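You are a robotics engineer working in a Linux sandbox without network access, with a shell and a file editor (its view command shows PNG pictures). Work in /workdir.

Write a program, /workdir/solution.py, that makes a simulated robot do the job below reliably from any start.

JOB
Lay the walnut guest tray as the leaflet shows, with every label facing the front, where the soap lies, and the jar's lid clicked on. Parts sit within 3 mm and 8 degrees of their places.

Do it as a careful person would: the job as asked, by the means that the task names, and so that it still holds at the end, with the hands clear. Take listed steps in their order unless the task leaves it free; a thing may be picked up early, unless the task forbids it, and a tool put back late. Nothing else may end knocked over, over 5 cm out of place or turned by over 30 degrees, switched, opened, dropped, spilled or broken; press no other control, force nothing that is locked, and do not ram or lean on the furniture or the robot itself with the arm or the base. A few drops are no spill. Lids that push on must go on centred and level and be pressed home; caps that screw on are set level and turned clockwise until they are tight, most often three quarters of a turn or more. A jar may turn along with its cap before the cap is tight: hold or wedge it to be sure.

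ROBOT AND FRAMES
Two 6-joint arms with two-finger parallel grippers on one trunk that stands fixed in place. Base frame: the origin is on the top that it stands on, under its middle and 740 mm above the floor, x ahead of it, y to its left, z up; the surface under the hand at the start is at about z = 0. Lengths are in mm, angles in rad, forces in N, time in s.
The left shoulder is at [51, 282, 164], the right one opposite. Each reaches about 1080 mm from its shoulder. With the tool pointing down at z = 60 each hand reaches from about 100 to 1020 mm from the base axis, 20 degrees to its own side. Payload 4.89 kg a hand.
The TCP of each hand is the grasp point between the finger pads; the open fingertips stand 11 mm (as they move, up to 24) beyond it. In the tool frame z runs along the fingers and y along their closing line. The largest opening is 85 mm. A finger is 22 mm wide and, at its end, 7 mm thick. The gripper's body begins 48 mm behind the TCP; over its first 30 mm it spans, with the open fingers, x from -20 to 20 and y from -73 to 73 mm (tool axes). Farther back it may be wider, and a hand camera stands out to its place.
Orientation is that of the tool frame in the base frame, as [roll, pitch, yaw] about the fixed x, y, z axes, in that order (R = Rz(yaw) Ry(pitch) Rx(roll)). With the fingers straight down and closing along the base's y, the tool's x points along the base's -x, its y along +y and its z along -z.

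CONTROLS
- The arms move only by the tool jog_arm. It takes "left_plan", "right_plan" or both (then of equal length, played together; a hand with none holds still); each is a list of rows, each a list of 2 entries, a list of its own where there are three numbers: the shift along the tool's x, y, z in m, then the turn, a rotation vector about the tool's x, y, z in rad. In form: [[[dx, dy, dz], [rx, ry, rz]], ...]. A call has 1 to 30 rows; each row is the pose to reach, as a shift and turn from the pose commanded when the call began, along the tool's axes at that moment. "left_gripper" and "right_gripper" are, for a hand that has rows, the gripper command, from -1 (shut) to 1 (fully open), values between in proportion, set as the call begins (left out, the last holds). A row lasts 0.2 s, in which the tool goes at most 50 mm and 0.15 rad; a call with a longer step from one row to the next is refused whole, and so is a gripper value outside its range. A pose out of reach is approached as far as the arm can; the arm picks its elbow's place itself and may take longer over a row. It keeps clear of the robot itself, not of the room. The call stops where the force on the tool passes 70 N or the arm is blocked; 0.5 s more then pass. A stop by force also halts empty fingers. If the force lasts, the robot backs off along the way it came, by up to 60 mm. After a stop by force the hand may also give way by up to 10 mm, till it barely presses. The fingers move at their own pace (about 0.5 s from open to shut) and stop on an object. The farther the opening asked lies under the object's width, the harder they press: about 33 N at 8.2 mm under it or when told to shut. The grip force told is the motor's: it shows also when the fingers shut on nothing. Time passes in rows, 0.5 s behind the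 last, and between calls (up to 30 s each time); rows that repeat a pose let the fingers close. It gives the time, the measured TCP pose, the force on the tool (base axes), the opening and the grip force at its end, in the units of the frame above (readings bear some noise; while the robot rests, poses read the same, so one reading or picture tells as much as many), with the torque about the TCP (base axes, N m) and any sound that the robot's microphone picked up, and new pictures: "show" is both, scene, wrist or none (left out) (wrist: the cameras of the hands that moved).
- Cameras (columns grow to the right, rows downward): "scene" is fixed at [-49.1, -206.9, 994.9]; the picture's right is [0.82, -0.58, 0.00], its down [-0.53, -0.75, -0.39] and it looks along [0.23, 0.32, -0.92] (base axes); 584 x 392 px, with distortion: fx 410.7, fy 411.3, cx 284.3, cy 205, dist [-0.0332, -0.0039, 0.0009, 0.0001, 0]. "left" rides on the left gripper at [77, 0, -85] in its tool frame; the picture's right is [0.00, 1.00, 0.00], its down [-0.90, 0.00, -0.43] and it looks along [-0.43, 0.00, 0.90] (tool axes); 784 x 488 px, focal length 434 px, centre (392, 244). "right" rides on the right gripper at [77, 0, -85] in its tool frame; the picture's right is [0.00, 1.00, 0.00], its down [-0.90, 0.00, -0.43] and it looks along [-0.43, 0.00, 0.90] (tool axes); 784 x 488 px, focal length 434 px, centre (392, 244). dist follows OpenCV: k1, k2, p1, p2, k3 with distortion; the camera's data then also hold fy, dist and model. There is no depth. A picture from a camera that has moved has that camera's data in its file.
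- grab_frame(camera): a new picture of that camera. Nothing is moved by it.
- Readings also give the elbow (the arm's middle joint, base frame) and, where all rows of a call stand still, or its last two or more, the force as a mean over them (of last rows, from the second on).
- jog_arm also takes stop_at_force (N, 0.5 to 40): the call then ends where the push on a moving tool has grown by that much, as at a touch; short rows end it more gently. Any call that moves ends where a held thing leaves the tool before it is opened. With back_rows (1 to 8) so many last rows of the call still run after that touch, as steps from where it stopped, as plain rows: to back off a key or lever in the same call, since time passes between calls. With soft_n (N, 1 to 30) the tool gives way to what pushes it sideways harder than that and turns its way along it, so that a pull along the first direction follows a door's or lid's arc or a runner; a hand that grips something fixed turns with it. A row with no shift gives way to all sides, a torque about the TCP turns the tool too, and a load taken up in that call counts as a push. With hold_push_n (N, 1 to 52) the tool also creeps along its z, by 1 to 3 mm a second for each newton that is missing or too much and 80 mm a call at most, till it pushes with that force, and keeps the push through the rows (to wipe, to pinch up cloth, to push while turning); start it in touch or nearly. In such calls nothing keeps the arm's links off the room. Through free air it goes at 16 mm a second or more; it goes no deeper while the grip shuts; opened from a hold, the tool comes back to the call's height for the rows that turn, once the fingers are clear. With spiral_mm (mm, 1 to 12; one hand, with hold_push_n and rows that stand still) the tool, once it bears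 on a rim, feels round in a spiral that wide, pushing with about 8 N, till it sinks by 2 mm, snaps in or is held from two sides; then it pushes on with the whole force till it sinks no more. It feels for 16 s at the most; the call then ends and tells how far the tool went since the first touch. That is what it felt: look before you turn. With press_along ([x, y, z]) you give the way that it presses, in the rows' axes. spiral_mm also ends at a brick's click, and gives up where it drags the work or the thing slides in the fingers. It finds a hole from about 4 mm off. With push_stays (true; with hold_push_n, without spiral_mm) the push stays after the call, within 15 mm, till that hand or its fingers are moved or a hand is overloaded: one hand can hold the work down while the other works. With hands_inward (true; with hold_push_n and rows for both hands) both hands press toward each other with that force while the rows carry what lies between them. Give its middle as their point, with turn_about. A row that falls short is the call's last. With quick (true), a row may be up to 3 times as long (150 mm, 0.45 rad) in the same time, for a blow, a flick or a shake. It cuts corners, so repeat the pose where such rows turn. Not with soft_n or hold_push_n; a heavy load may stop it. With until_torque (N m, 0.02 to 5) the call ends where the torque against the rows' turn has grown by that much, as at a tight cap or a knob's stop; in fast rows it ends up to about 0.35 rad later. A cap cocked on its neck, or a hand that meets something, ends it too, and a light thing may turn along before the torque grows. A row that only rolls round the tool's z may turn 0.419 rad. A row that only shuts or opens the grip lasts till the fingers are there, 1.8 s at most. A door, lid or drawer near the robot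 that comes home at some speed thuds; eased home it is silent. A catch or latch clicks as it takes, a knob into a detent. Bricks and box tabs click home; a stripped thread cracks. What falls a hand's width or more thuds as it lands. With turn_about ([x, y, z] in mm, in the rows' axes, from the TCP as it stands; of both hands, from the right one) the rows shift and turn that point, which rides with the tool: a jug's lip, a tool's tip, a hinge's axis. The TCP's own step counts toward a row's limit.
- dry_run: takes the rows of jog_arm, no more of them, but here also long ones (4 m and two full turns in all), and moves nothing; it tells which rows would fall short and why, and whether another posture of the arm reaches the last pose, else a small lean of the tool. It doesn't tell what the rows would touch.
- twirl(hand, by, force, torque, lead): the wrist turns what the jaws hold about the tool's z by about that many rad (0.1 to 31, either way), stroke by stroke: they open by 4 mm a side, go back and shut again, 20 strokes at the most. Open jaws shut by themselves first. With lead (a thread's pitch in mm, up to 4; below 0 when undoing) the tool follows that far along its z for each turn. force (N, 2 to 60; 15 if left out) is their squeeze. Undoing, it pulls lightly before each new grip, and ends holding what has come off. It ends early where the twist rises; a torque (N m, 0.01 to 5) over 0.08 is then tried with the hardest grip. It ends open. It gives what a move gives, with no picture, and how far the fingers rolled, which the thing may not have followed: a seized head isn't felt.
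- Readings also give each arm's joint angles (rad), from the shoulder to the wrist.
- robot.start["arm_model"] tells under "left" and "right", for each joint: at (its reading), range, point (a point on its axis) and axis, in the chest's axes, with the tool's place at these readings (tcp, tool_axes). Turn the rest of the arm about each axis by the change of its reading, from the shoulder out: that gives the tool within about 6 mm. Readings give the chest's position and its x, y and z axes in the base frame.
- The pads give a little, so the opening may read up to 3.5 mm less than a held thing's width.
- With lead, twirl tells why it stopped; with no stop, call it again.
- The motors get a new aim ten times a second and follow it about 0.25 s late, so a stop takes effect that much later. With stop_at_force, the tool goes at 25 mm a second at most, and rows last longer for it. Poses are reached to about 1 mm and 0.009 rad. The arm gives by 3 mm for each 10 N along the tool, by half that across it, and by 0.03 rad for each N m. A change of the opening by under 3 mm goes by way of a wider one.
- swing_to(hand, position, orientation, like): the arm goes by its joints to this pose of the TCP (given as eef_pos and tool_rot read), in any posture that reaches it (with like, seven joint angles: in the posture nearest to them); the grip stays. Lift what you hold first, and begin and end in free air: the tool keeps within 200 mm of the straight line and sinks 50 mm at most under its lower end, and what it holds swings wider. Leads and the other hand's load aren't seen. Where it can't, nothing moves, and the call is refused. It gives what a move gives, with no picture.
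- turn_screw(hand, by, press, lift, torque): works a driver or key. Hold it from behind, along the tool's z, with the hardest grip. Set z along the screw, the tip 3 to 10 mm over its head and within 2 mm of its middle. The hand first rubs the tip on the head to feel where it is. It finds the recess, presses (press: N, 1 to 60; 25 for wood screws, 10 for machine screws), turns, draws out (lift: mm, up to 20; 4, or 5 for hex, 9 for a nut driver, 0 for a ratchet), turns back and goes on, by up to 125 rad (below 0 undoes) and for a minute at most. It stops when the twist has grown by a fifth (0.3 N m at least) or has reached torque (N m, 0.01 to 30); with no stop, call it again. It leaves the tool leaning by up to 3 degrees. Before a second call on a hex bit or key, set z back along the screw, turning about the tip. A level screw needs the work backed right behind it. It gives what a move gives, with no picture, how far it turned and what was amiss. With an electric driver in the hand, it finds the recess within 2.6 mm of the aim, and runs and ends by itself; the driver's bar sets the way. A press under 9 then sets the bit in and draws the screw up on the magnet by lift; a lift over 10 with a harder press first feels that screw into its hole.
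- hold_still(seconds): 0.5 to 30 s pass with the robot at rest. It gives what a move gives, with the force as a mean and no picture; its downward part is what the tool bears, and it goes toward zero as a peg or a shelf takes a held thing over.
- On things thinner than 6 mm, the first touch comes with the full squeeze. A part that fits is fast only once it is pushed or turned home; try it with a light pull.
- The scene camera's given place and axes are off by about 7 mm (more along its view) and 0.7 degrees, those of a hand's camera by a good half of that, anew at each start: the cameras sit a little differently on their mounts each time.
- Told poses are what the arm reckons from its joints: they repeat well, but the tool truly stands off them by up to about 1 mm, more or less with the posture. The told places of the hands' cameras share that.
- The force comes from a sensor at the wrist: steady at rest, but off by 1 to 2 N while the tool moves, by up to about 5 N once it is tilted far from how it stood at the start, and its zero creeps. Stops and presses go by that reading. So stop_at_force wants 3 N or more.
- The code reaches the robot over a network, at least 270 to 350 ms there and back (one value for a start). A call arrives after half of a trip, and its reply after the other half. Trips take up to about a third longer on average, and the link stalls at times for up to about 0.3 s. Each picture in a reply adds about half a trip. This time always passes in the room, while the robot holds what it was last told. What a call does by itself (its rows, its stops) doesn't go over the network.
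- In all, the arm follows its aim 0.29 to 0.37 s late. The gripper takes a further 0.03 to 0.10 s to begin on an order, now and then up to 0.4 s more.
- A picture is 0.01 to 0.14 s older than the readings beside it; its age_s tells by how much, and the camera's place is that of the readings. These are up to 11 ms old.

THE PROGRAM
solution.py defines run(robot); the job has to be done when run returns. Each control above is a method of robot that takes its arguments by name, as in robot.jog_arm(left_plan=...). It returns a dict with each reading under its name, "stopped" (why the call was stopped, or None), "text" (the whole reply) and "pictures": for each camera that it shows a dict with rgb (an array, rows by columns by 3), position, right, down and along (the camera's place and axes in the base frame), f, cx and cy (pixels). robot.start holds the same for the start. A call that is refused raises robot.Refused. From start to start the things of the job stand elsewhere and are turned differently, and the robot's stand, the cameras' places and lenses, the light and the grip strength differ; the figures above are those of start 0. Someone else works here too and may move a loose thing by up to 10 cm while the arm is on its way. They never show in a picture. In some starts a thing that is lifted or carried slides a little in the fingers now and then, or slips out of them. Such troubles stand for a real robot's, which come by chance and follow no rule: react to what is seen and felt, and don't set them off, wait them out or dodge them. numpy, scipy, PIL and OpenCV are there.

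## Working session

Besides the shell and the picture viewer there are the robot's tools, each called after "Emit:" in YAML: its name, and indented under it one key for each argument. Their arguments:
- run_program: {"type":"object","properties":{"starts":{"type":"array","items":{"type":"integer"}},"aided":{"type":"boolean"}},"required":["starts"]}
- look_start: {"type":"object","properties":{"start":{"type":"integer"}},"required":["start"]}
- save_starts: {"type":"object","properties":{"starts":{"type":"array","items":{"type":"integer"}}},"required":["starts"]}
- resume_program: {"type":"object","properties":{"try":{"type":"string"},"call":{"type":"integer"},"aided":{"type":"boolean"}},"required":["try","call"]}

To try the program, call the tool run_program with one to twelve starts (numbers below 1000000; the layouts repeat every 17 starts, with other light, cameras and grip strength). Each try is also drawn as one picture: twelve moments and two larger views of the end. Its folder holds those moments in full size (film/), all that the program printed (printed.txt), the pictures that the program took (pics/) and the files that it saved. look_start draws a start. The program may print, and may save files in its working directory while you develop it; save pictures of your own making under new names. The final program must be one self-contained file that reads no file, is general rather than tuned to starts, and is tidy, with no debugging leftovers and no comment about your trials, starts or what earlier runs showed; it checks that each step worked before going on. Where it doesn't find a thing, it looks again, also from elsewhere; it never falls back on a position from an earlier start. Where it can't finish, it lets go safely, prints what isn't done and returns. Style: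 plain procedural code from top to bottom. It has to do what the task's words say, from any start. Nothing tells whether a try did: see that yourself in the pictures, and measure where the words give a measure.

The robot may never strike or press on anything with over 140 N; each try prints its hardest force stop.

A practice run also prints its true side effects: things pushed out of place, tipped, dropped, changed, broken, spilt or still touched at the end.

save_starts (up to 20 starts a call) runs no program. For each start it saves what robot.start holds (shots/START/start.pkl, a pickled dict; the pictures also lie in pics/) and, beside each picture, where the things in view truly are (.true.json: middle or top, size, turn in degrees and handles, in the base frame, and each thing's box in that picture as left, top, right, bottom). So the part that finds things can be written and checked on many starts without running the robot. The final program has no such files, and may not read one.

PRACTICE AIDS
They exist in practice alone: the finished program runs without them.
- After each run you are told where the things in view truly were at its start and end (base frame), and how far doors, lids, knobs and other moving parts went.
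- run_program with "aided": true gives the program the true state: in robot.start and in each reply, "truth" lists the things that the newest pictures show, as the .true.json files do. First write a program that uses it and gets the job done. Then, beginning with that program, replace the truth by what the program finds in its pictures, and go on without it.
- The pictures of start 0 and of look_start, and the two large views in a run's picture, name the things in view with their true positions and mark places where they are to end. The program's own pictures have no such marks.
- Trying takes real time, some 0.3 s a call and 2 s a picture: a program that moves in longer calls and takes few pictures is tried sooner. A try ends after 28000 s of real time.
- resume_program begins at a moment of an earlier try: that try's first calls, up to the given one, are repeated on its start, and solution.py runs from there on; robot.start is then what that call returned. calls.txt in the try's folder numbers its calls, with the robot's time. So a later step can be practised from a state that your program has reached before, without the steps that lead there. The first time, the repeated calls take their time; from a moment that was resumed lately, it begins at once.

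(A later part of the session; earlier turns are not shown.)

```bash
cd /workdir; cat src/c_camera.py src/d_see.py
```

```text
# ---------------------------------------------------------------------------------- cameras

MOUNT = pose((77, 0, -85), pitch=-0.4445) @ pose(yaw=np.pi / 2)
PICTURE_SIZE = (784, 488)


def finger_solids(tool, opening, swell):
    side, tip = opening / 2, tip_reach(opening)
    return [solid(tool @ pose((0, sign * y, 0)), block, swell) for sign in (-1, 1) for y, block in (
        (side + 6.5, (11, 6.5, tip - 40, tip, 0)), (side + 16, (19, 18, -90, tip - 36, 0)))]


def camera_of(view):
    """A view's camera pose, corrected by what is known of its mount."""
    return view["told"] @ view["mount"]


def project(view, points, camera=None):
    """Pixel positions and depths of points."""
    camera = camera_of(view) if camera is None else camera
    local = (points - camera[:3, 3]) @ camera[:3, :3]
    depth = local[..., 2]
    x, y = (np.clip(local[..., k] / np.maximum(depth, 1e-3), -2, 2) for k in (0, 1))
    if view["dist"] is not None:
        k1, k2, p1, p2, k3 = view["dist"]
        r2 = x * x + y * y
        gain = 1 + r2 * (k1 + r2 * (k2 + r2 * k3))
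        x, y = x * gain + 2 * p1 * x * y + p2 * (r2 + 2 * x * x), y * gain + p1 * (r2 + 2 * y * y) + 2 * p2 * x * y
    return np.stack([x, y], -1) * view["focal"] + view["centre"], depth


def first_hit(eye, rays, solids):
    """At what multiple of its length each ray from the eye first meets a solid."""
    nearest = np.full(len(rays), 1e6)
    slabs = np.array([[1, 0, 0], [0, 1, 0], [0, 0, 1], [0.7071, 0.7071, 0], [0.7071, -0.7071, 0]])
    for frame, half, corner, swell in solids:
        diagonal = 0.7071 * (half[0] + half[1] - 2 * corner) + corner
        reach = np.r_[half, diagonal, diagonal][:, None] + swell
        axes = slabs @ frame[:3, :3].T
        start, pace = axes @ (eye - frame[:3, 3])[:, None], axes @ rays.T + 1e-9
        first, second = (-reach - start) / pace, (reach - start) / pace
        enter, leave = np.minimum(first, second).max(0), np.maximum(first, second).min(0)
        nearest = np.where((enter < leave) & (enter > 0), np.minimum(nearest, enter), nearest)
    return nearest


def blocked(eye, points, solids):
    """Which of the points are hidden from the eye."""
    return first_hit(eye, points - eye, solids) < 0.995


def depth_picture(view, solids):
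    """The depth of the nearest solid at every fourth pixel; none at all along the picture's border."""
    (fx, fy), (cx, cy), camera = view["focal"], view["centre"], camera_of(view)
    pixels = np.dstack(np.meshgrid(*(np.arange(0.0, size, 4) for size in view["size"])))
    flat = cv2.undistortPoints(pixels.reshape(-1, 1, 2), np.array([[fx, 0, cx], [0, fy, cy], [0, 0, 1.0]]), view["dist"])
    depths = first_hit(camera[:3, 3], np.c_[flat[:, 0], np.ones(len(flat))] @ camera[:3, :3].T, solids)
    return np.pad(depths.reshape(pixels.shape[:2])[1:-1, 1:-1], 1)


def in_sight(view, points, solids=(), border=4):
    pixels, depth = project(view, points)
    seen = (depth > 20) & (pixels > border).all(1) & (pixels < np.subtract(view["size"], border + 1)).all(1)
    seen[seen] = ~blocked(camera_of(view)[:3, 3], points[seen], view["blockers"] + list(solids))
    return seen


def robot_blockers(cell, hand, joints, opening):
    """The parts of the robot that may hide things from a camera."""
    solids = MAST[:5] + PEDESTALS["left"] + PEDESTALS["right"]
    for other in HANDS:
        if other == hand:
            tool, capsules = links(hand, joints)
            solids += [rod(a[0], b[0], radius) for a, b, radius in capsules[:4]]
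            solids += finger_solids(tool[0], opening, 1.5 if cell["errors"][hand] < 0.01 else 5.0)
        else:
            solids += arm_solids(other, joints_now(cell, other))
    return solids


def new_view(cell, name, picture):
    """A picture with its camera's data, and what of the robot stood in it."""
    told = np.eye(4)
    told[:3] = np.c_[picture["right"], picture["down"], picture["along"], picture["position"]]
    joints, opening = (joints_now(cell, name), opening_now(cell, name)) if name in HANDS else (None, None)
    return dict(camera=name, rgb=picture["rgb"], size=picture["rgb"].shape[1::-1], told=told, mount=cell["mounts"][name],
                focal=np.array([picture["f"], picture.get("fy", picture["f"])]),
                centre=np.array([picture["cx"], picture["cy"]]) - 0.5,
                dist=np.array(picture["dist"], float) if "dist" in picture else None,
                tool=tool_now(cell, name) if name in HANDS else None,
                blockers=robot_blockers(cell, name, joints, opening), shown={})


def snap(cell, name):
    """A new view from a camera at rest."""
    cell["reading"] = cell["robot"].hold_still(seconds=0.5)
    return new_view(cell, name, cell["robot"].grab_frame(camera=name)["pictures"][name])


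def planned_view(cell, hand, joints):
    """The geometry of the view that a hand would have in a posture."""
    return dict(camera=hand, told=links(hand, joints)[0][0] @ MOUNT, mount=np.eye(4), size=PICTURE_SIZE, focal=434.0,
                centre=np.divide(PICTURE_SIZE, 2), dist=None, blockers=robot_blockers(cell, hand, joints, FULL_OPENING))


def viewpoints(cell, hand, target, ranges):
    """Clear postures in which the hand's camera has the target near its middle."""
    grid = np.array(list(itertools.product(np.radians(np.arange(0, 360, 20)), (-0.3, 0.0, 0.3, 0.55), (-0.25, 0.05), ranges)))
    turns = pose(yaw=grid[:, 0], pitch=-grid[:, 1]) @ DOWN
    aim = MOUNT[:3, 3] + grid[:, 3:] * (np.cos(grid[:, 2:3]) * MOUNT[:3, 2] + np.sin(grid[:, 2:3]) * MOUNT[:3, 1])
    joints, reachable = postures(hand, pose(target) @ turns @ pose(-aim), swing_range(cell, hand))
    return clear_postures(cell, hand, joints[reachable])


def overlooks(cell, hand):
    """Clear postures in which the hand's camera is high above the counter."""
    low, high = np.clip(swing_range(cell, hand), -0.8, 1.9)
    joints = cell["random"].uniform(
        (low, -0.3, 0.9, -0.5, 0.9, -2.9), (max(low, high), 0.7, 1.9, 0.6, 2.25, 2.9), (200, 6))
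    joints[:, 3] = joints[:, 1] + joints[:, 2] - joints[:, 3]
    return clear_postures(cell, hand, joints)


def clear_postures(cell, hand, joints):
    if len(joints):
        joints = joints[clearance(hand, joints, FULL_OPENING, ENVELOPE + things(cell), None, cell["floor"]) > TRAVEL_GAP + 2]
    return [(hand, row) for row in joints]


def go_and_look(cell, options, worth):
    """Take a view in one of the (hand, posture) options, where `worth(view)` is high and the way is short."""
    rated = []
    for index in cell["random"].permutation(len(options))[:200]:
        hand, joints = options[index]
        value = worth(planned_view(cell, hand, joints))
        if value > 0:
            rated.append((length_of([joints_now(cell, hand), joints]) / 3000 - value, hand, joints))
    for _, hand, joints in sorted(rated, key=lambda option: option[0])[:8]:
        if travel(cell, hand, links(hand, joints)[0], FULL_OPENING):
            return look(cell, hand)
    return None


# ---------------------------------------------------------------------------------- seeing edges and colours

# Colours against the counter's, as log(red / green) and log(blue / green): the middle, the spread, how the
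# second goes with the first, and the range of log brightness.
COLOURS = {
    "white": ((-0.045, 0.095), (0.04, 0.045), 0, (-0.8, 1.0)),
    "pale": ((-0.01, 0.02), (0.11, 0.17), 0, (-1.7, 1.0)),
    "black": ((-0.04, 0.1), (0.1, 0.14), 0, (-4.0, -0.7)),
    "tray": ((0.28, -0.15), (0.25, 0.075), -1, (-3.5, -0.35)),
    "lotion": ((0.04, -0.1), (0.06, 0.05), 0, (-1.3, 0.6)),
    "rinse": ((-0.75, 0.08), (0.36, 0.15), 0, (-2.0, 0.4)),
    "dental kit": ((-0.34, 0.53), (0.16, 0.2), 0, (-2.0, 0.4)),
    "shower cap": ((0.37, 0.16), (0.1, 0.09), 0, (-1.4, 0.4)),
    "soap": ((0.12, -0.7), (0.09, 0.2), 0, (-1.4, 0.5)),
    "lid": ((0.18, -0.31), (0.06, 0.09), 0, (-1.2, 0.4)),
}
COLOUR_INDEX = {colour: index for index, colour in enumerate(list(COLOURS) + [None])}


def ring(half_x, half_y, corner, height):
    """The corners of a level rectangle with rounded corners."""
    angles = (np.arange(4)[:, None] + np.linspace(0, 1, 11 if corner > 6 else 4)) * np.pi / 2
    middles = np.array([(1, 1), (-1, 1), (-1, -1), (1, -1)])[:, None] * (half_x - corner, half_y - corner)
    flat = (middles + corner * np.stack([np.cos(angles), np.sin(angles)], -1)).reshape(-1, 2)
    return np.c_[flat, np.full(len(flat), height)]


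def body(block, bevel=0.0):
    """The corners of a block whose top and bottom edges are rounded by `bevel`."""
    half_x, half_y, bottom, top, corner = block
    return np.vstack([ring(half_x - inset, half_y - inset, max(corner, bevel) - inset, height)
                      for inset, rise in bevel * np.array([(1, 0), (0.5, 0.134), (0.134, 0.5), (0, 1)])
                      for height in (bottom + rise, top - rise)])


def drawing_of(name):
    """A thing's edges, as (corners, colour inside, and the normal of their face, or None for a body's silhouette)."""
    up = np.array([0, 0, 1.0])
    if name == "tray":
        pockets = [ring(*part["pocket"], TRAY_TOP) + (*part["place"][:2], 0) for part in PARTS.values() if "pocket" in part]
        return [(body(TRAY_BLOCK), "tray", None)] + [(pocket, None, up) for pocket in pockets]
    if name == "supply":
        return [(ring(*SUPPLY_HALF, 12, SUPPLY_TOP), "white", up)]
    if name == "leaflet":
        return [(apply(LEAFLET_FACE, ring(LEAFLET_HALF, LEAFLET_LENGTH / 2, 0, 0)), "white", LEAFLET_FACE[:3, 2])]
    first, *others = PARTS[name]["blocks"]
    if name == "jar":
        return [(body(first), "white", None), (ring(*first[:2], first[4], JAR_HEIGHT), None, up),
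                (ring(JAR_MOUTH, JAR_MOUTH, JAR_MOUTH, JAR_HEIGHT), None, up), (ring(*first[:2], first[4], 0), None, -up)]
    half_x, half_y, _, top, corner = others[0] if name in ("lotion", "rinse") else first
    crease = (ring(half_x - 0.6, half_y - 0.6, max(corner - 0.6, 0.4), top), None, up)
    if name == "lid":
        return [(body(block, 0.5), "lid", None) for block in (first, *others)] + [crease]
    if others:
        return [(body(first, first[4]), name, None), (body(others[0], 1.0), "black", None), crease]
    return [(body(first, 1.0), name, None), crease]


DRAWINGS = {name: drawing_of(name) for name in THINGS}


def outline(view, name, frame, count=160):
    """Points on a thing's edges as the view should show them, with their outward directions and colours."""
    eye, own = camera_of(view)[:3, 3], solids_of(name, frame) if name in PARTS else []
    loops = []
    for index, (corners, colour, normal) in enumerate(DRAWINGS[name]):
        corners = apply(frame, corners)
        if normal is None:
            axes = np.linalg.svd((corners.mean(0) - eye)[None])[2]
            rays = (corners - eye) @ axes.T
            corners = corners[cv2.convexHull((1000 * rays[:, 1:] / rays[:, :1]).astype(np.float32), returnPoints=False)[:, 0]]
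        elif unit(eye - corners.mean(0)) @ frame[:3, :3] @ normal < 0.1:
            continue
        sides = np.roll(corners, -1, 0) - corners
        lengths = np.linalg.norm(np.cross(sides, unit(corners - eye)), axis=1)
        loops.append((corners, sides, lengths, colour, own[:index] + own[index + 1:] if normal is None else []))
    spacing, found = sum(loop[2].sum() for loop in loops) / count, [(np.zeros((0, 3)),) * 2 + (np.zeros(0, int),)]
    for corners, sides, lengths, colour, hiders in loops:
        marks = np.arange(spacing / 2, lengths.sum(), spacing)
        side = np.searchsorted(np.cumsum(lengths), marks)
        points = corners[side] + sides[side] * (1 - (np.cumsum(lengths)[side] - marks) / lengths[side])[:, None]
        outward = unit(np.cross(points - eye, sides[side]))
        outward *= np.sign(((points - corners.mean(0)) * outward).sum(1))[:, None]
        shown = ~blocked(eye, points + outward, hiders)
        found.append((points[shown], outward[shown], np.full(shown.sum(), COLOUR_INDEX[colour])))
    return [np.concatenate(column) for column in zip(*found)]


def sample(image, pixels):
    """An image's values at rows of pixel positions."""
    return cv2.remap(image, np.clip(pixels, -9, 9999).astype(np.float32), None, cv2.INTER_LINEAR, borderMode=cv2.BORDER_REPLICATE)


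def prepare(cell, view):
    """Add to a view its smoothed picture, its slopes and how well each pixel matches each colour."""
    smooth = cv2.GaussianBlur(view["rgb"].astype(np.float32), (0, 0), 0.8)
    red, green, blue = cv2.split(np.log(cv2.GaussianBlur(smooth, (0, 0), 0.7) + 1))
    tint = np.dstack([red - green, blue - green])
    spots = counter_grid() * (1, 1, 0)
    spots = spots[(spots[:, 0] > 0) & (spots[:, 0] < 400) & (distance(spots, things(cell)) > 15)]
    pixels = project(view, spots[in_sight(view, spots, things(cell))])[0].astype(int)
    known = cell["tints"][view["camera"]]
    known += tint[pixels[:, 1], pixels[:, 0]].tolist()
    tints = np.array(known[:1500] or [(0.05, -0.15)])
    crowd = (np.abs(tints[:, None] - tints[::5]).max(2) < 0.025).sum(1)
    tint -= np.median(tints[np.abs(tints - tints[crowd.argmax()]).max(1) < 0.04], axis=0).astype(np.float32)
    bare = np.abs(tint).max(2) < 0.03
    light = green - (np.percentile(green[bare], 70) if bare.mean() > 0.03 else 5.0)
    matches = []
    for middle, spread, slant, (low, high) in COLOURS.values():
        redder, bluer = cv2.split(tint - np.float32(middle))
        off = (redder / spread[0]) ** 2 + ((bluer - slant * redder) / spread[1]) ** 2
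        matches.append(np.exp(-off * off / 4) * np.clip(np.minimum(light - low, high - light) / 0.3 + 0.5, 0, 1))
    red, green, blue = cv2.split(smooth)
    view["signal"] = np.dstack([(red + 2 * green + blue) / 4, 1.2 * (red - green), 1.2 * (blue - green)])
    view["matches"] = np.stack(matches + [np.zeros_like(green)]).astype(np.float32)


def edge_offsets(view, points, outward, reach):
    """How far outward (px) the nearest clear edge lies from each point, its strength, and the pixels in a mm."""
    pixels = project(view, points)[0]
    step = project(view, points + outward)[0] - pixels
    scale = np.linalg.norm(step, axis=1)
    marks = np.arange(-round(2 * reach) - 3, round(2 * reach) + 4) / 2
    profile = sample(view["signal"], pixels[:, None] + marks[:, None] * (step / scale[:, None])[:, None])
    slope = np.linalg.norm(profile[:, 2:] - profile[:, :-2], axis=2)
    before, here, after = slope[:, :-2], slope[:, 1:-1], slope[:, 2:]
    merit = np.sqrt(here) * (here >= before) * (here > after) * np.exp(-0.5 * (marks[2:-2] / reach) ** 2)
    rows, best = np.arange(len(points)), merit.argmax(1)
    before, here, after = before[rows, best], here[rows, best], after[rows, best]
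    offsets = marks[2:-2][best] + 0.25 * (before - after) / np.minimum(before - 2 * here + after, -1e-6) * (merit.max(1) > 0)
    return offsets, (merit.max(1) > 0) * here / (profile[..., 0].mean(1) + 25), scale


def trust(view, outward):
    """The weights of edges: little for those of a held part that run along the pads, which blur them."""
    return 1 - 0.75 * (outward @ view.get("closing line", np.zeros(3))) ** 2


def edge_terms(view, name, frame, hiders, reach):
    """For the edges in sight: points, pixels of offset per mm of shift, offsets (px) and weights."""
    points, outward, _ = outline(view, name, frame, 500 if name == "tray" else 200)
    seen = in_sight(view, points + outward, hiders)
    if seen.sum() < 8:
        return np.zeros((0, 3)), np.zeros((0, 3)), np.zeros(0), np.zeros(0)
    offsets, strength, scale = edge_offsets(view, points[seen], outward[seen], reach)
    weights = trust(view, outward[seen]) * np.clip(strength / 0.04 - 0.3, 0, 1) / (1 + (offsets / (0.4 * reach)) ** 2)
    return points[seen], outward[seen] * scale[:, None], offsets, weights


def by_change(frame, points, gradients):
    """How edge offsets answer to a small change of a pose, given in its own axes."""
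    return np.c_[gradients @ frame[:3, :3], np.cross(points - frame[:3, 3], gradients) @ frame[:3, :3]]


def fit(views, name, frame, hiders, spread, axes=None, reaches=(4, 3, 2, 1.5, 1.5)):
    """The pose that best matches the edges in these views; it may change along `axes` by about `spread`."""
    axes = pose(apply(frame, DRAWINGS[name][0][0]).mean(0)) if axes is None else axes
    change, prior = np.zeros(6), np.diag(4 / np.square(spread))
    for reach in reaches:
        moved = axes @ nudge(change) @ inverse(axes) @ frame
        points, gradients, offsets, weights = map(np.concatenate, zip(*(
            edge_terms(view, name, moved, hiders, reach) for view in views)))
        rows = by_change(axes, points, gradients)
        change += np.linalg.solve(rows.T * weights @ rows + prior, rows.T * weights @ offsets - prior @ change)
    return axes @ nudge(change) @ inverse(axes) @ frame


def judge(view, name, frame, hiders):
    """What share of a thing's outline is in sight, and what share of that shows an edge, and its colour."""
    points, outward, colours = outline(view, name, frame)
    seen = in_sight(view, points + outward, hiders)
    if seen.sum() < 16:
        return 0.0, 0.0, 0.0
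    points, outward, colours = points[seen], outward[seen], colours[seen]
    offsets, strength, scale = edge_offsets(view, points, outward, 1.5)
    sharp = (np.abs(offsets) < 1.0 + 0.1 * scale) * np.clip(strength / 0.015 - 0.7, 0, 1)
    column, row = project(view, points - outward * (1.0 + 1.5 / scale[:, None]))[0].round().astype(int).T
    inside = view["matches"][colours, row.clip(0, view["size"][1] - 1), column.clip(0, view["size"][0] - 1)]
    return seen.mean(), sharp.mean(), inside.sum() / max((colours < len(COLOURS)).sum(), 1)
```

```bash
cd /workdir; cat src/e_find.py src/f_search.py
```

```text
# ---------------------------------------------------------------------------------- finding things

SIGHT_RANGE = 720.0
SEARCH_STEP = dict.fromkeys(PARTS, 4.0) | {"tray": 12.0, "supply": 12.0, "leaflet": 16.0}
LOOKS_THE_SAME = {"lotion": 4, "rinse": 4, "tray": 1, "leaflet": 1, "jar": 0, "lid": 0}
FEATURES_NEEDED = dict.fromkeys(THINGS, (0.8, 0.25)) | {
    "leaflet": (0.92, 0.7), "tray": (0.85, 0.4), "supply": (0.75, 0.45), "lotion": (0.75, 0.3), "jar": (0.65, 0.5)}


def middle_of(name, frame):
    return apply(frame, DRAWINGS[name][0][0].mean(0))


def turn_step(name):
    """The turn that moves a thing's far corners by about a search step."""
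    return 0.25 if name in PARTS else 1.5 * SEARCH_STEP[name] / np.linalg.norm(DRAWINGS[name][0][0][:, :2], axis=1).max()


def sweep(view, name, frame, shifts, depths, blur):
    """How well a view shows a thing at `frame` moved by each of the shifts, give or take `blur` mm."""
    points, outward, colours = outline(view, name, frame, 80 if name in PARTS else 140)
    if len(points) == 0:
        return np.zeros(len(shifts))
    across = project(view, points + outward)[0] - project(view, points)[0]
    across = across * blur + unit(across) * 1.2
    pixels, depth = project(view, points + shifts[:, None])
    limit = np.subtract(view["size"], 1)
    inner, outer = (np.clip(pixels + side * across + 0.5, 0, limit).astype(int) @ (1, view["size"][0]) for side in (-1, 1))
    column, row = np.moveaxis(np.clip(pixels / 4 + 0.5, 0, limit // 4).astype(int), -1, 0)
    seen = trust(view, outward) * (depth > 20) * (depth < depths[row, column] + 3)
    signal, matches = view["signal"].reshape(-1, 3), view["matches"].reshape(len(COLOUR_INDEX), -1)
    first, second = signal[inner], signal[outer]
    contrast = np.linalg.norm(first - second, axis=-1) / ((first[..., 0] + second[..., 0]) / 2 + 25)
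    merit = contrast / (contrast + 0.12) + matches[colours, inner] - 0.8 * matches[colours, outer]
    return (seen * merit).sum(1) / (0.6 * seen.sum(1) + 0.4 * trust(view, outward).sum())


def home_in(view, name, frame, depths, reach):
    """The best pose of a thing that may have moved on the level by `reach` mm and turned a little."""
    round_and_upright = LOOKS_THE_SAME.get(name) == 0 and abs(frame[2, 2]) > 0.99
    while reach > 1.5:
        step = reach / 3
        shifts = np.pad(np.mgrid[-3:4, -3:4].reshape(2, -1).T * step, ((0, 0), (0, 1)))
        turns = np.array([0] if round_and_upright else [0, -1, 1, -2, 2]) * turn_step(name) * step / SEARCH_STEP[name]
        middle = pose(middle_of(name, frame))
        frames = middle @ pose(yaw=turns) @ inverse(middle) @ frame
        scores = np.array([sweep(view, name, turned, shifts, depths, 0.6 * step) for turned in frames])
        turn, shift = np.unravel_index(np.argmax(scores - 1e-3 * np.linalg.norm(shifts, axis=1) / step), scores.shape)
        frame, reach = pose(shifts[shift]) @ frames[turn], step
    return frame


def ground(cell, name, spots):
    """The heights on which a thing would rest at these spots."""
    heights = np.zeros(len(spots))
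    for base, half, height in (("supply", SUPPLY_HALF, SUPPLY_FLOOR), ("tray", TRAY_BLOCK[:2], TRAY_TOP)):
        if name in PARTS and base in cell["poses"]:
            heights[(np.abs(apply(inverse(cell["poses"][base]), spots)[:, :2]) < half).all(1)] = height
    return heights


def lying_ways(name):
    """The ways in which a part may lie after a fall, as (turn, how many headings look the same)."""
    if name == "lid":
        return [(pose(roll=np.pi), 0)]
    if name == "jar":
        return [(pose(pitch=np.pi / 2), 1), (pose(roll=np.pi), 0)]
    if name in LOOKS_THE_SAME:
        return [(pose(pitch=np.pi / 2), 1)]
    return [(pose(pitch=np.pi / 2), 2), (pose(roll=np.pi / 2), 2)]


def grounded(name, turn):
    """A turned part with its middle over the origin and its lowest point on the ground."""
    corners = apply(turn, hull_points(name))
    return pose(-np.r_[middle_of(name, turn)[:2], corners[:, 2].min()]) @ turn


def rests(cell, name):
    """The ways in which a thing may rest on a level top, as far as its outline tells them apart."""
    ways = [(np.eye(4), LOOKS_THE_SAME.get(name, 2))]
    if name in cell["fallen"]:
        ways += [(grounded(name, turn), sides) for turn, sides in lying_ways(name)]
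    for turn, sides in ways:
        period = 2 * np.pi / max(sides, 1)
        for yaw in np.linspace(0, period, int(period / turn_step(name)) + 1 if sides else 1, endpoint=False):
            yield pose(yaw=yaw) @ turn


def proposals(cell, view, name, depths):
    """The most promising poses of a thing anywhere on the counter."""
    step, eye = SEARCH_STEP[name], camera_of(view)[:3, 3]
    spots = np.pad(np.mgrid[-260:620:step, -620:620:step].reshape(2, -1).T, ((0, 0), (0, 1)))
    spots[:, 2] = ground(cell, name, spots)
    spots = spots[np.linalg.norm(spots - eye, axis=1) < (SIGHT_RANGE if name in PARTS and view["camera"] in HANDS else 2000)]
    patches = [(corners.mean(0), cv2.distanceTransform(np.uint8(view["matches"][COLOUR_INDEX[colour]] < 0.6), cv2.DIST_L2, 3))
               for corners, colour, _ in DRAWINGS[name] if colour]
    found = []
    for rest in rests(cell, name):
        chosen = spots
        for middle, gaps in patches:
            pixels, depth = project(view, chosen + apply(rest, middle))
            column, row = np.clip(pixels, 0, np.subtract(view["size"], 1)).astype(int).T
            gap = (gaps[row, column] + np.linalg.norm(pixels - np.c_[column, row], axis=1)) * depth / view["focal"][0]
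            chosen = chosen[(depth > 20) & (gap < 3.5 * step) & ((name not in PARTS) | (depth < depths[row // 4, column // 4]))]
        tiles = chosen[:, :2] // (16 * step) @ (1, 1000)
        for tile in np.unique(tiles):
            centre = chosen[tiles == tile].mean(0)
            scores = sweep(view, name, pose(centre) @ rest, chosen[tiles == tile] - centre, depths, 0.7 * step)
            found.append((scores.max(), pose(chosen[tiles == tile][scores.argmax()]) @ rest))
    best = []
    for score, frame in sorted(found, key=lambda entry: -entry[0]):
        if len(best) < 4 and score > 0.25 and all(np.abs(change_of(inverse(frame) @ other) / np.repeat(
                [step, turn_step(name)], 3)).max() > 2.5 for other in best):
            best.append(frame)
    return best


def doubt_from(cell, view, name, frame):
    """How far off (mm) this view may place a thing."""
    return cell["errors"][view["camera"]] * np.linalg.norm(camera_of(view)[:3, 3] - middle_of(name, frame))


def flattened(name, before, after):
    """The second pose with the height and the lean of the first."""
    start, end = middle_of(name, before), middle_of(name, after)
    return pose((*end[:2], start[2]), yaw_of(after @ inverse(before))) @ pose(-start) @ before


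def refine(cell, view, name, frame, depths, reach):
    """A thing's pose near `frame`, and what the view shows of it there."""
    hiders, doubt, fallen = things(cell, [name]), doubt_from(cell, view, name, frame), name in cell["fallen"]
    start = home_in(view, name, frame, depths, reach)
    lean = 0.15 if fallen else doubt / 1000
    fitted = fit([view], name, start, hiders, (6, 6, 6 if fallen else doubt / 2, lean, lean, 0.2))
    seen, edges, colour = judge(view, name, fitted, hiders)
    least_edges, least_colour = FEATURES_NEEDED[name]
    return dict(frame=flattened(name, start, fitted), fitted=fitted, seen=seen, merit=edges + 0.3 * (colour + seen),
                shown=seen > 0.4 and edges > least_edges and colour > least_colour,
                missing=edges < least_edges - 0.25 or colour < least_colour / 3)


def find(cell, view, name, depths):
    """The best sighting of a thing anywhere in the view, or None."""
    frames = proposals(cell, view, name, depths)
    if name in cell["fallen"] and ("jar" if name == "lid" else "tray") in cell["poses"]:
        frames.append(place_of(cell, name))
    taken = things(cell, [name, "tray", "supply"]) + MAST + PEDESTALS["left"] + PEDESTALS["right"]
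    sightings = [refine(cell, view, name, frame, depths, 1.2 * SEARCH_STEP[name]) for frame in frames]
    sightings = [sighting for sighting in sightings if sighting["shown"] and (
        name not in PARTS or distance(middle_of(name, sighting["frame"]), taken) > -2)]
    return max(sightings, key=lambda sighting: sighting["merit"] + 0.08 * sighting["frame"][2, 2], default=None)


def gap_between(name, first, second):
    """How far the corners of a thing lie apart in two poses."""
    corners = DRAWINGS[name][0][0]
    return np.linalg.norm(apply(first, corners) - apply(second, corners), axis=1).max()


def set_pose(cell, name, frame, doubt):
    """Note a thing's pose; the parts laid in the guest tray go with it."""
    if name == "tray":
        for part in cell["placed"]:
            cell["poses"][part] = frame @ inverse(cell["poses"]["tray"]) @ cell["poses"][part]
    cell["poses"][name], cell["doubts"][name] = frame, doubt


def lose(cell, name, frame):
    """Note that a thing is no longer where it was last known to be."""
    cell["poses"].pop(name, None)
    cell["examined"].discard(name)
    cell["placed"].discard(name)
    cell["last seen"][name] = frame
    if name in PARTS:
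        cell["fallen"][name] = frame


def follow(cell, view, name, robot_depths):
    """Bring what is known of one thing up to date with a view."""
    known = cell["poses"].get(name)
    expected = 1.0 if known is None else judge(view, name, known, things(cell, [name]))[0]
    if expected < 0.4:
        return
    depths = np.minimum(robot_depths, depth_picture(view, things(cell, [name])))
    if known is not None:
        doubt, near = cell["doubts"][name], doubt_from(cell, view, name, known)
        sighting = refine(cell, view, name, known, depths, doubt + near + 3)
        if sighting["shown"]:
            view["shown"][name] = sighting
            fresh = near / sighting["seen"]
            if fresh < 1.3 * doubt or gap_between(name, known, sighting["frame"]) > 1.5 * (doubt + fresh):
                set_pose(cell, name, sighting["frame"], fresh)
        if not sighting["missing"] or expected < 0.6 or near > max(doubt, 9) or name == "leaflet":
            return
    sighting = find(cell, view, name, depths)
    if sighting is not None:
        view["shown"][name] = sighting
        cell["examined"].discard(name)
        set_pose(cell, name, sighting["frame"], doubt_from(cell, view, name, sighting["frame"]) / sighting["seen"])
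    elif known is not None and name in PARTS:
        lose(cell, name, known)


def follow_held(cell, view, hand):
    """Measure how the part that a hand holds has slid and turned between the pads."""
    (name, in_hand), tool = cell["held"][hand], view["tool"]
    between_fingers, hiders = view | {"blockers": [], "closing line": tool[:3, 1]}, things(cell, ["tray", "supply", "leaflet"])
    axes = tool @ pose(pitch=np.arctan2(-tool[2, 0], -tool[2, 2]))
    shifts = np.mgrid[-3:3.1:1.0, -1.6:1.7:0.8, -3:24:1.0].reshape(3, -1).T
    scores = sweep(between_fingers, name, tool @ in_hand, shifts @ axes[:3, :3].T, depth_picture(between_fingers, hiders), 0.4)
    shift = axes[:3, :3] @ shifts[np.argmax(scores - np.abs(shifts) @ (0.02, 0, 0.004))]
    frame = fit([between_fingers], name, pose(shift) @ tool @ in_hand, hiders, (0.3, 1, 1.5, 0.003, 0.008, 0.003), axes,
                (5, 4, 3, 2.5, 2, 2))
    _, edges, colour = judge(between_fingers, name, frame, hiders)
    if edges > 0.5 and colour > 0.15:
        cell["held"][hand] = name, inverse(tool) @ frame
        view["shown"][name] = dict(frame=frame)
    view["blockers"] += [(*shape[:3], 1.5) for shape in solids_of(name, tool @ cell["held"][hand][1])]


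def study(cell, view):
    """Bring what is known of all the things up to date with a view."""
    prepare(cell, view)
    for hand, held in cell["held"].items():
        if held and hand == view["camera"]:
            follow_held(cell, view, hand)
    robot_depths = depth_picture(view, view["blockers"])
    for name in THINGS:
        if name not in cell["placed"] and name not in [held[0] for held in cell["held"].values() if held]:
            follow(cell, view, name, robot_depths)
    return view


def look(cell, camera):
    return study(cell, snap(cell, camera))


def twins(name):
    """The turns that leave a labelled part's outline as it is."""
    if name in LOOKS_THE_SAME:
        return pose(yaw=np.arange(4) * np.pi / 2)
    middle = pose(middle_of(name, np.eye(4)))
    return middle @ pose(yaw=np.array([0, np.pi, 0, np.pi]), pitch=np.array([0, 0, np.pi, np.pi])) @ inverse(middle)


def label_in_sight(cell, view, name, frame):
    """The points of a part's label that the view shows, and how good a look at the label that is."""
    half, bottom, top = PARTS[name]["label"]
    x, z = np.mgrid[2 - half:half - 2:7j, bottom + 2:top - 2:7j].reshape(2, -1)
    points = apply(frame, np.c_[x, np.full(len(x), -PARTS[name]["blocks"][0][1] - 0.5), z])
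    facing = unit(camera_of(view)[:3, 3] - points.mean(0)) @ -frame[:3, 1]
    points = points[in_sight(view, points, things(cell, [name]))]
    return points, np.clip(facing / 0.2 - 1, 0, 1) * min(len(points) / 25, 1)


def label_evidence(cell, views, name, frame):
    """From 1, where the views show the label at this pose, to -1, where they show a bare side."""
    total, weight = 0.0, 0.0
    for view in views:
        points, worth = label_in_sight(cell, view, name, frame)
        if worth > 0:
            column, row = project(view, points)[0].round().astype(int).T
            matches = view["matches"][:, row, column].mean(1)
            total += worth * (matches[COLOUR_INDEX["black" if name == "lotion" else "pale"]] - matches[COLOUR_INDEX[name]])
            weight += worth
    return total / max(weight, 0.8)


# ---------------------------------------------------------------------------------- looking about

UNCALIBRATED, ON_TRAY, ON_SUPPLY, SCENE_CALIBRATED = 0.025, 0.004, 0.007, 0.006
SEEN_FROM_A_HAND = 22.0


def counter_grid():
    x, y = np.mgrid[-130:480:25, -500:510:25].reshape(2, -1)
    points = np.c_[x, y, np.full(len(x), 25.0)]
    return points[distance(points, MAST + PEDESTALS["left"] + PEDESTALS["right"]) > 10]


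def covered(cell, view, points):
    """At which of these points a part would show in the view."""
    near = np.linalg.norm(points - camera_of(view)[:3, 3], axis=1) < SIGHT_RANGE - 60
    return near & in_sight(view, points, things(cell, [name for name in THINGS if name != "leaflet"]), 25)


def search(cell, names):
    """Look over the counter, first where they were last seen, until a hand's camera has shown these things."""
    points = counter_grid()
    weights = np.ones(len(points))
    for name in names:
        if name in cell["last seen"]:
            weights += 100 * np.exp(-(np.linalg.norm(points[:, :2] - cell["last seen"][name][:2, 3], axis=1) / 130) ** 2)
            cell["unseen"] = points[weights > 40]
    for attempt in range(16):
        missing = [name for name in names if name not in cell["poses"]]
        vague = [name for name in names if name in PARTS and name not in missing and cell["doubts"][name] > SEEN_FROM_A_HAND]
        if not missing and not (vague and attempt < 8):
            break
        if attempt == 8:
            cell["fallen"] = {name: np.eye(4) for name in missing if name in PARTS} | cell["fallen"]
        if "leaflet" in cell["poses"]:
            cell["floor"] = OVER_THINGS
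        weights *= distance(points, things(cell, ["tray", "supply"])) > 0
        spots = np.vstack([points] + [middle_of(name, cell["poses"][name]) for name in vague])
        shares = np.r_[weights / weights.sum() * (4 if missing else 0), np.full(len(vague), 1.0)]
        options = overlooks(cell, "left") + overlooks(cell, "right")
        if attempt > 1:
            options += [option for hand in HANDS for option in viewpoints(
                cell, hand, spots[cell["random"].choice(len(spots), p=shares / shares.sum())], (380, 450))]
        view = go_and_look(cell, options, lambda view: shares[covered(cell, view, spots)].sum())
        if view is not None:
            weights[covered(cell, view, points)] *= 0.2
            cell["unseen"] = cell["unseen"][~covered(cell, view, cell["unseen"])]
    cell["unseen"] = points[:0]
    return all(name in cell["poses"] for name in names)


def solve_mount(cell, views, name):
    """The mount of a camera and the pose of a thing with which all its views of that thing agree."""
    known, doubt, hiders = cell["poses"][name], cell["doubts"][name], things(cell, [name])
    spread = np.array([doubt, doubt, 0.5, 0.001, 0.001, doubt / 100, 5, 5, 5, 0.012, 0.012, 0.012])
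    change, prior = np.zeros(12), np.diag(4 / spread ** 2)
    seen = [fit([view], name, view["shown"][name]["fitted"], hiders, (10, 10, 10, 0.03, 0.03, 0.1)) for view in views]
    terms = [edge_terms(view, name, frame, hiders, 1.5) for view, frame in zip(views, seen)]
    for _ in range(4):
        normal, right, misses = prior.copy(), -prior @ change, []
        for view, fitted, (points, gradients, _, weights) in zip(views, seen, terms):
            frame, camera = known @ nudge(change[:6]), view["told"] @ nudge(change[6:])
            apart = apply(camera @ inverse(camera_of(view)), points) - apply(frame @ inverse(fitted), points)
            offsets = (apart * gradients).sum(1)
            rows = np.c_[by_change(frame, points, gradients), -by_change(camera, points, gradients)]
            normal += rows.T * weights @ rows / 8
            right += rows.T * weights @ offsets / 8
            misses.append(np.sqrt(np.average(offsets ** 2, weights=weights + 1e-9)))
        change += np.linalg.solve(normal, right)
    return nudge(change[6:]), known @ nudge(change[:6]), np.array(misses)


def calibrate(cell, hand, name, error):
    """Find how a hand's camera sits on its mount, from views of one of the trays with the hand turned differently."""
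    views, headings = [], []
    corners = DRAWINGS[name][0][0]
    marks = np.mgrid[-1:1:7j, -1:1:3j, 1:2].reshape(3, -1).T * corners.max(0)
    for _ in range(7):
        frame, hiders = cell["poses"][name], things(cell, [name])

        def worth(view):
            share, eye = in_sight(view, apply(frame, marks), hiders).mean(), camera_of(view)
            novelty = min([np.linalg.norm(eye[:3, 0] - heading) for heading in headings] + [1.5])
            return (share > 0.55) * (2 + 2 * share + novelty - np.linalg.norm(eye[:3, 3] - frame[:3, 3]) / 300)

        view = go_and_look(cell, viewpoints(cell, hand, middle_of(name, frame), (200, 250, 310, 400)), worth)
        if view is None:
            return False
        headings.append(camera_of(view)[:3, 0])
        if name in view["shown"]:
            views.append(view)
        if len(views) >= 4:
            mount, frame, misses = solve_mount(cell, views, name)
            if misses.max() < 1.5:
                cell["mounts"][hand][:], cell["errors"][hand] = mount, error
                set_pose(cell, name, flattened(name, cell["poses"][name], frame), 300 * error)
                for view in views:
                    study(cell, view)
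                return True
            del views[misses.argmax()]
    return False


def calibrate_cameras(cell):
    """Calibrate each camera that still needs it and now can be."""
    for hand in sorted(HANDS, key=lambda hand: cell["poses"]["tray"][1, 3] * MIRROR[hand][1]):
        if cell["errors"][hand] > ON_TRAY and not calibrate(cell, hand, "tray", ON_TRAY):
            if cell["errors"][hand] > ON_SUPPLY and "supply" in cell["poses"]:
                calibrate(cell, hand, "supply", ON_SUPPLY)
    if cell["errors"]["scene"] > SCENE_CALIBRATED and cell["doubts"]["tray"] < 3:
        view = look(cell, "scene")
        if "tray" in view["shown"]:
            cell["mounts"]["scene"][:], cell["errors"]["scene"] = solve_mount(cell, [view], "tray")[0], SCENE_CALIBRATED
            study(cell, view)


def label_odds(cell, views, name):
    """For each of a part's twin poses, the evidence that it is the true one."""
    frames = cell["poses"][name] @ twins(name)
    odds = np.array([label_evidence(cell, views, name, frame) for frame in frames])
    was_up = cell["fallen"].get(name, np.eye(4))[:3, 2]
    return odds + np.minimum(frames[:, :3, 2] @ was_up, 0) * (0.6 if name in cell["fallen"] else 2) + 0.05 * np.einsum(
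        "kij,ij->k", frames[:, :3, :3], cell["fallen"].get(name, np.zeros((4, 4)))[:3, :3])


def examine(cell, name):
    """Look at a part from close by until its pose and the side of its label are certain."""
    views, headings, labelled = [], [], "label" in PARTS[name]
    for attempt in range(10):
        if name not in cell["poses"] and not search(cell, [name]):
            raise Trouble("the %s is nowhere to be seen" % name)
        frame, hiders = cell["poses"][name], things(cell, [name])
        views = [view for view in views if np.linalg.norm(
            middle_of(name, view["shown"][name]["frame"]) - middle_of(name, frame)) < 6]
        odds = label_odds(cell, views, name) if labelled else np.ones(1)
        certain = not labelled or odds.max() > 0.5 or np.sort(odds)[-2] < -0.4 < odds.max()
        if len(views) >= 2 and (certain or attempt > 6):
            lean = 0.2 if name in cell["fallen"] else 0.002
            fitted = fit(views[-3:], name, views[-1]["shown"][name]["fitted"] if lean > 0.1 else frame, hiders,
                         (4, 4, 40 * lean, lean, lean, 0.1))
            level = flattened(name, frame, fitted)
            best = fitted if gap_between(name, level, fitted) > 3.5 else level
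            set_pose(cell, name, best @ twins(name)[label_odds(cell, views, name).argmax()] if labelled else best, 1.0)
            cell["fallen"].pop(name, None)
            cell["examined"].add(name)
            return
        unknown = [] if certain else [frame @ twin for twin, odd in zip(twins(name), odds) if odd > -0.4]
        corners = apply(frame, hull_points(name))

        def worth(view):
            share, ray = in_sight(view, corners, hiders, 20).mean(), camera_of(view)[:3, 3] - corners.mean(0)
            novelty = min([np.linalg.norm(unit(ray) - heading) for heading in headings] + [0.7])
            sides = sum(label_in_sight(cell, view, name, side)[1] for side in unknown)
            return (share > 0.55) * (2 + 2 * share + 1.5 * novelty + sides - doubt_from(cell, view, name, frame))

        hands = [hand for hand in HANDS if cell["errors"][hand] < UNCALIBRATED] or HANDS
        view = go_and_look(cell, [option for hand in hands for option in viewpoints(
            cell, hand, corners.mean(0), (220, 280, 350, 440))], worth)
        if view is None:
            continue
        headings.append(unit(camera_of(view)[:3, 3] - corners.mean(0)))
        if name in view["shown"]:
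            views.append(view)
        elif name in cell["poses"] and not views and len(headings) % 3 == 0:
            lose(cell, name, frame)
    raise Trouble("the %s does not show clearly" % name)
```

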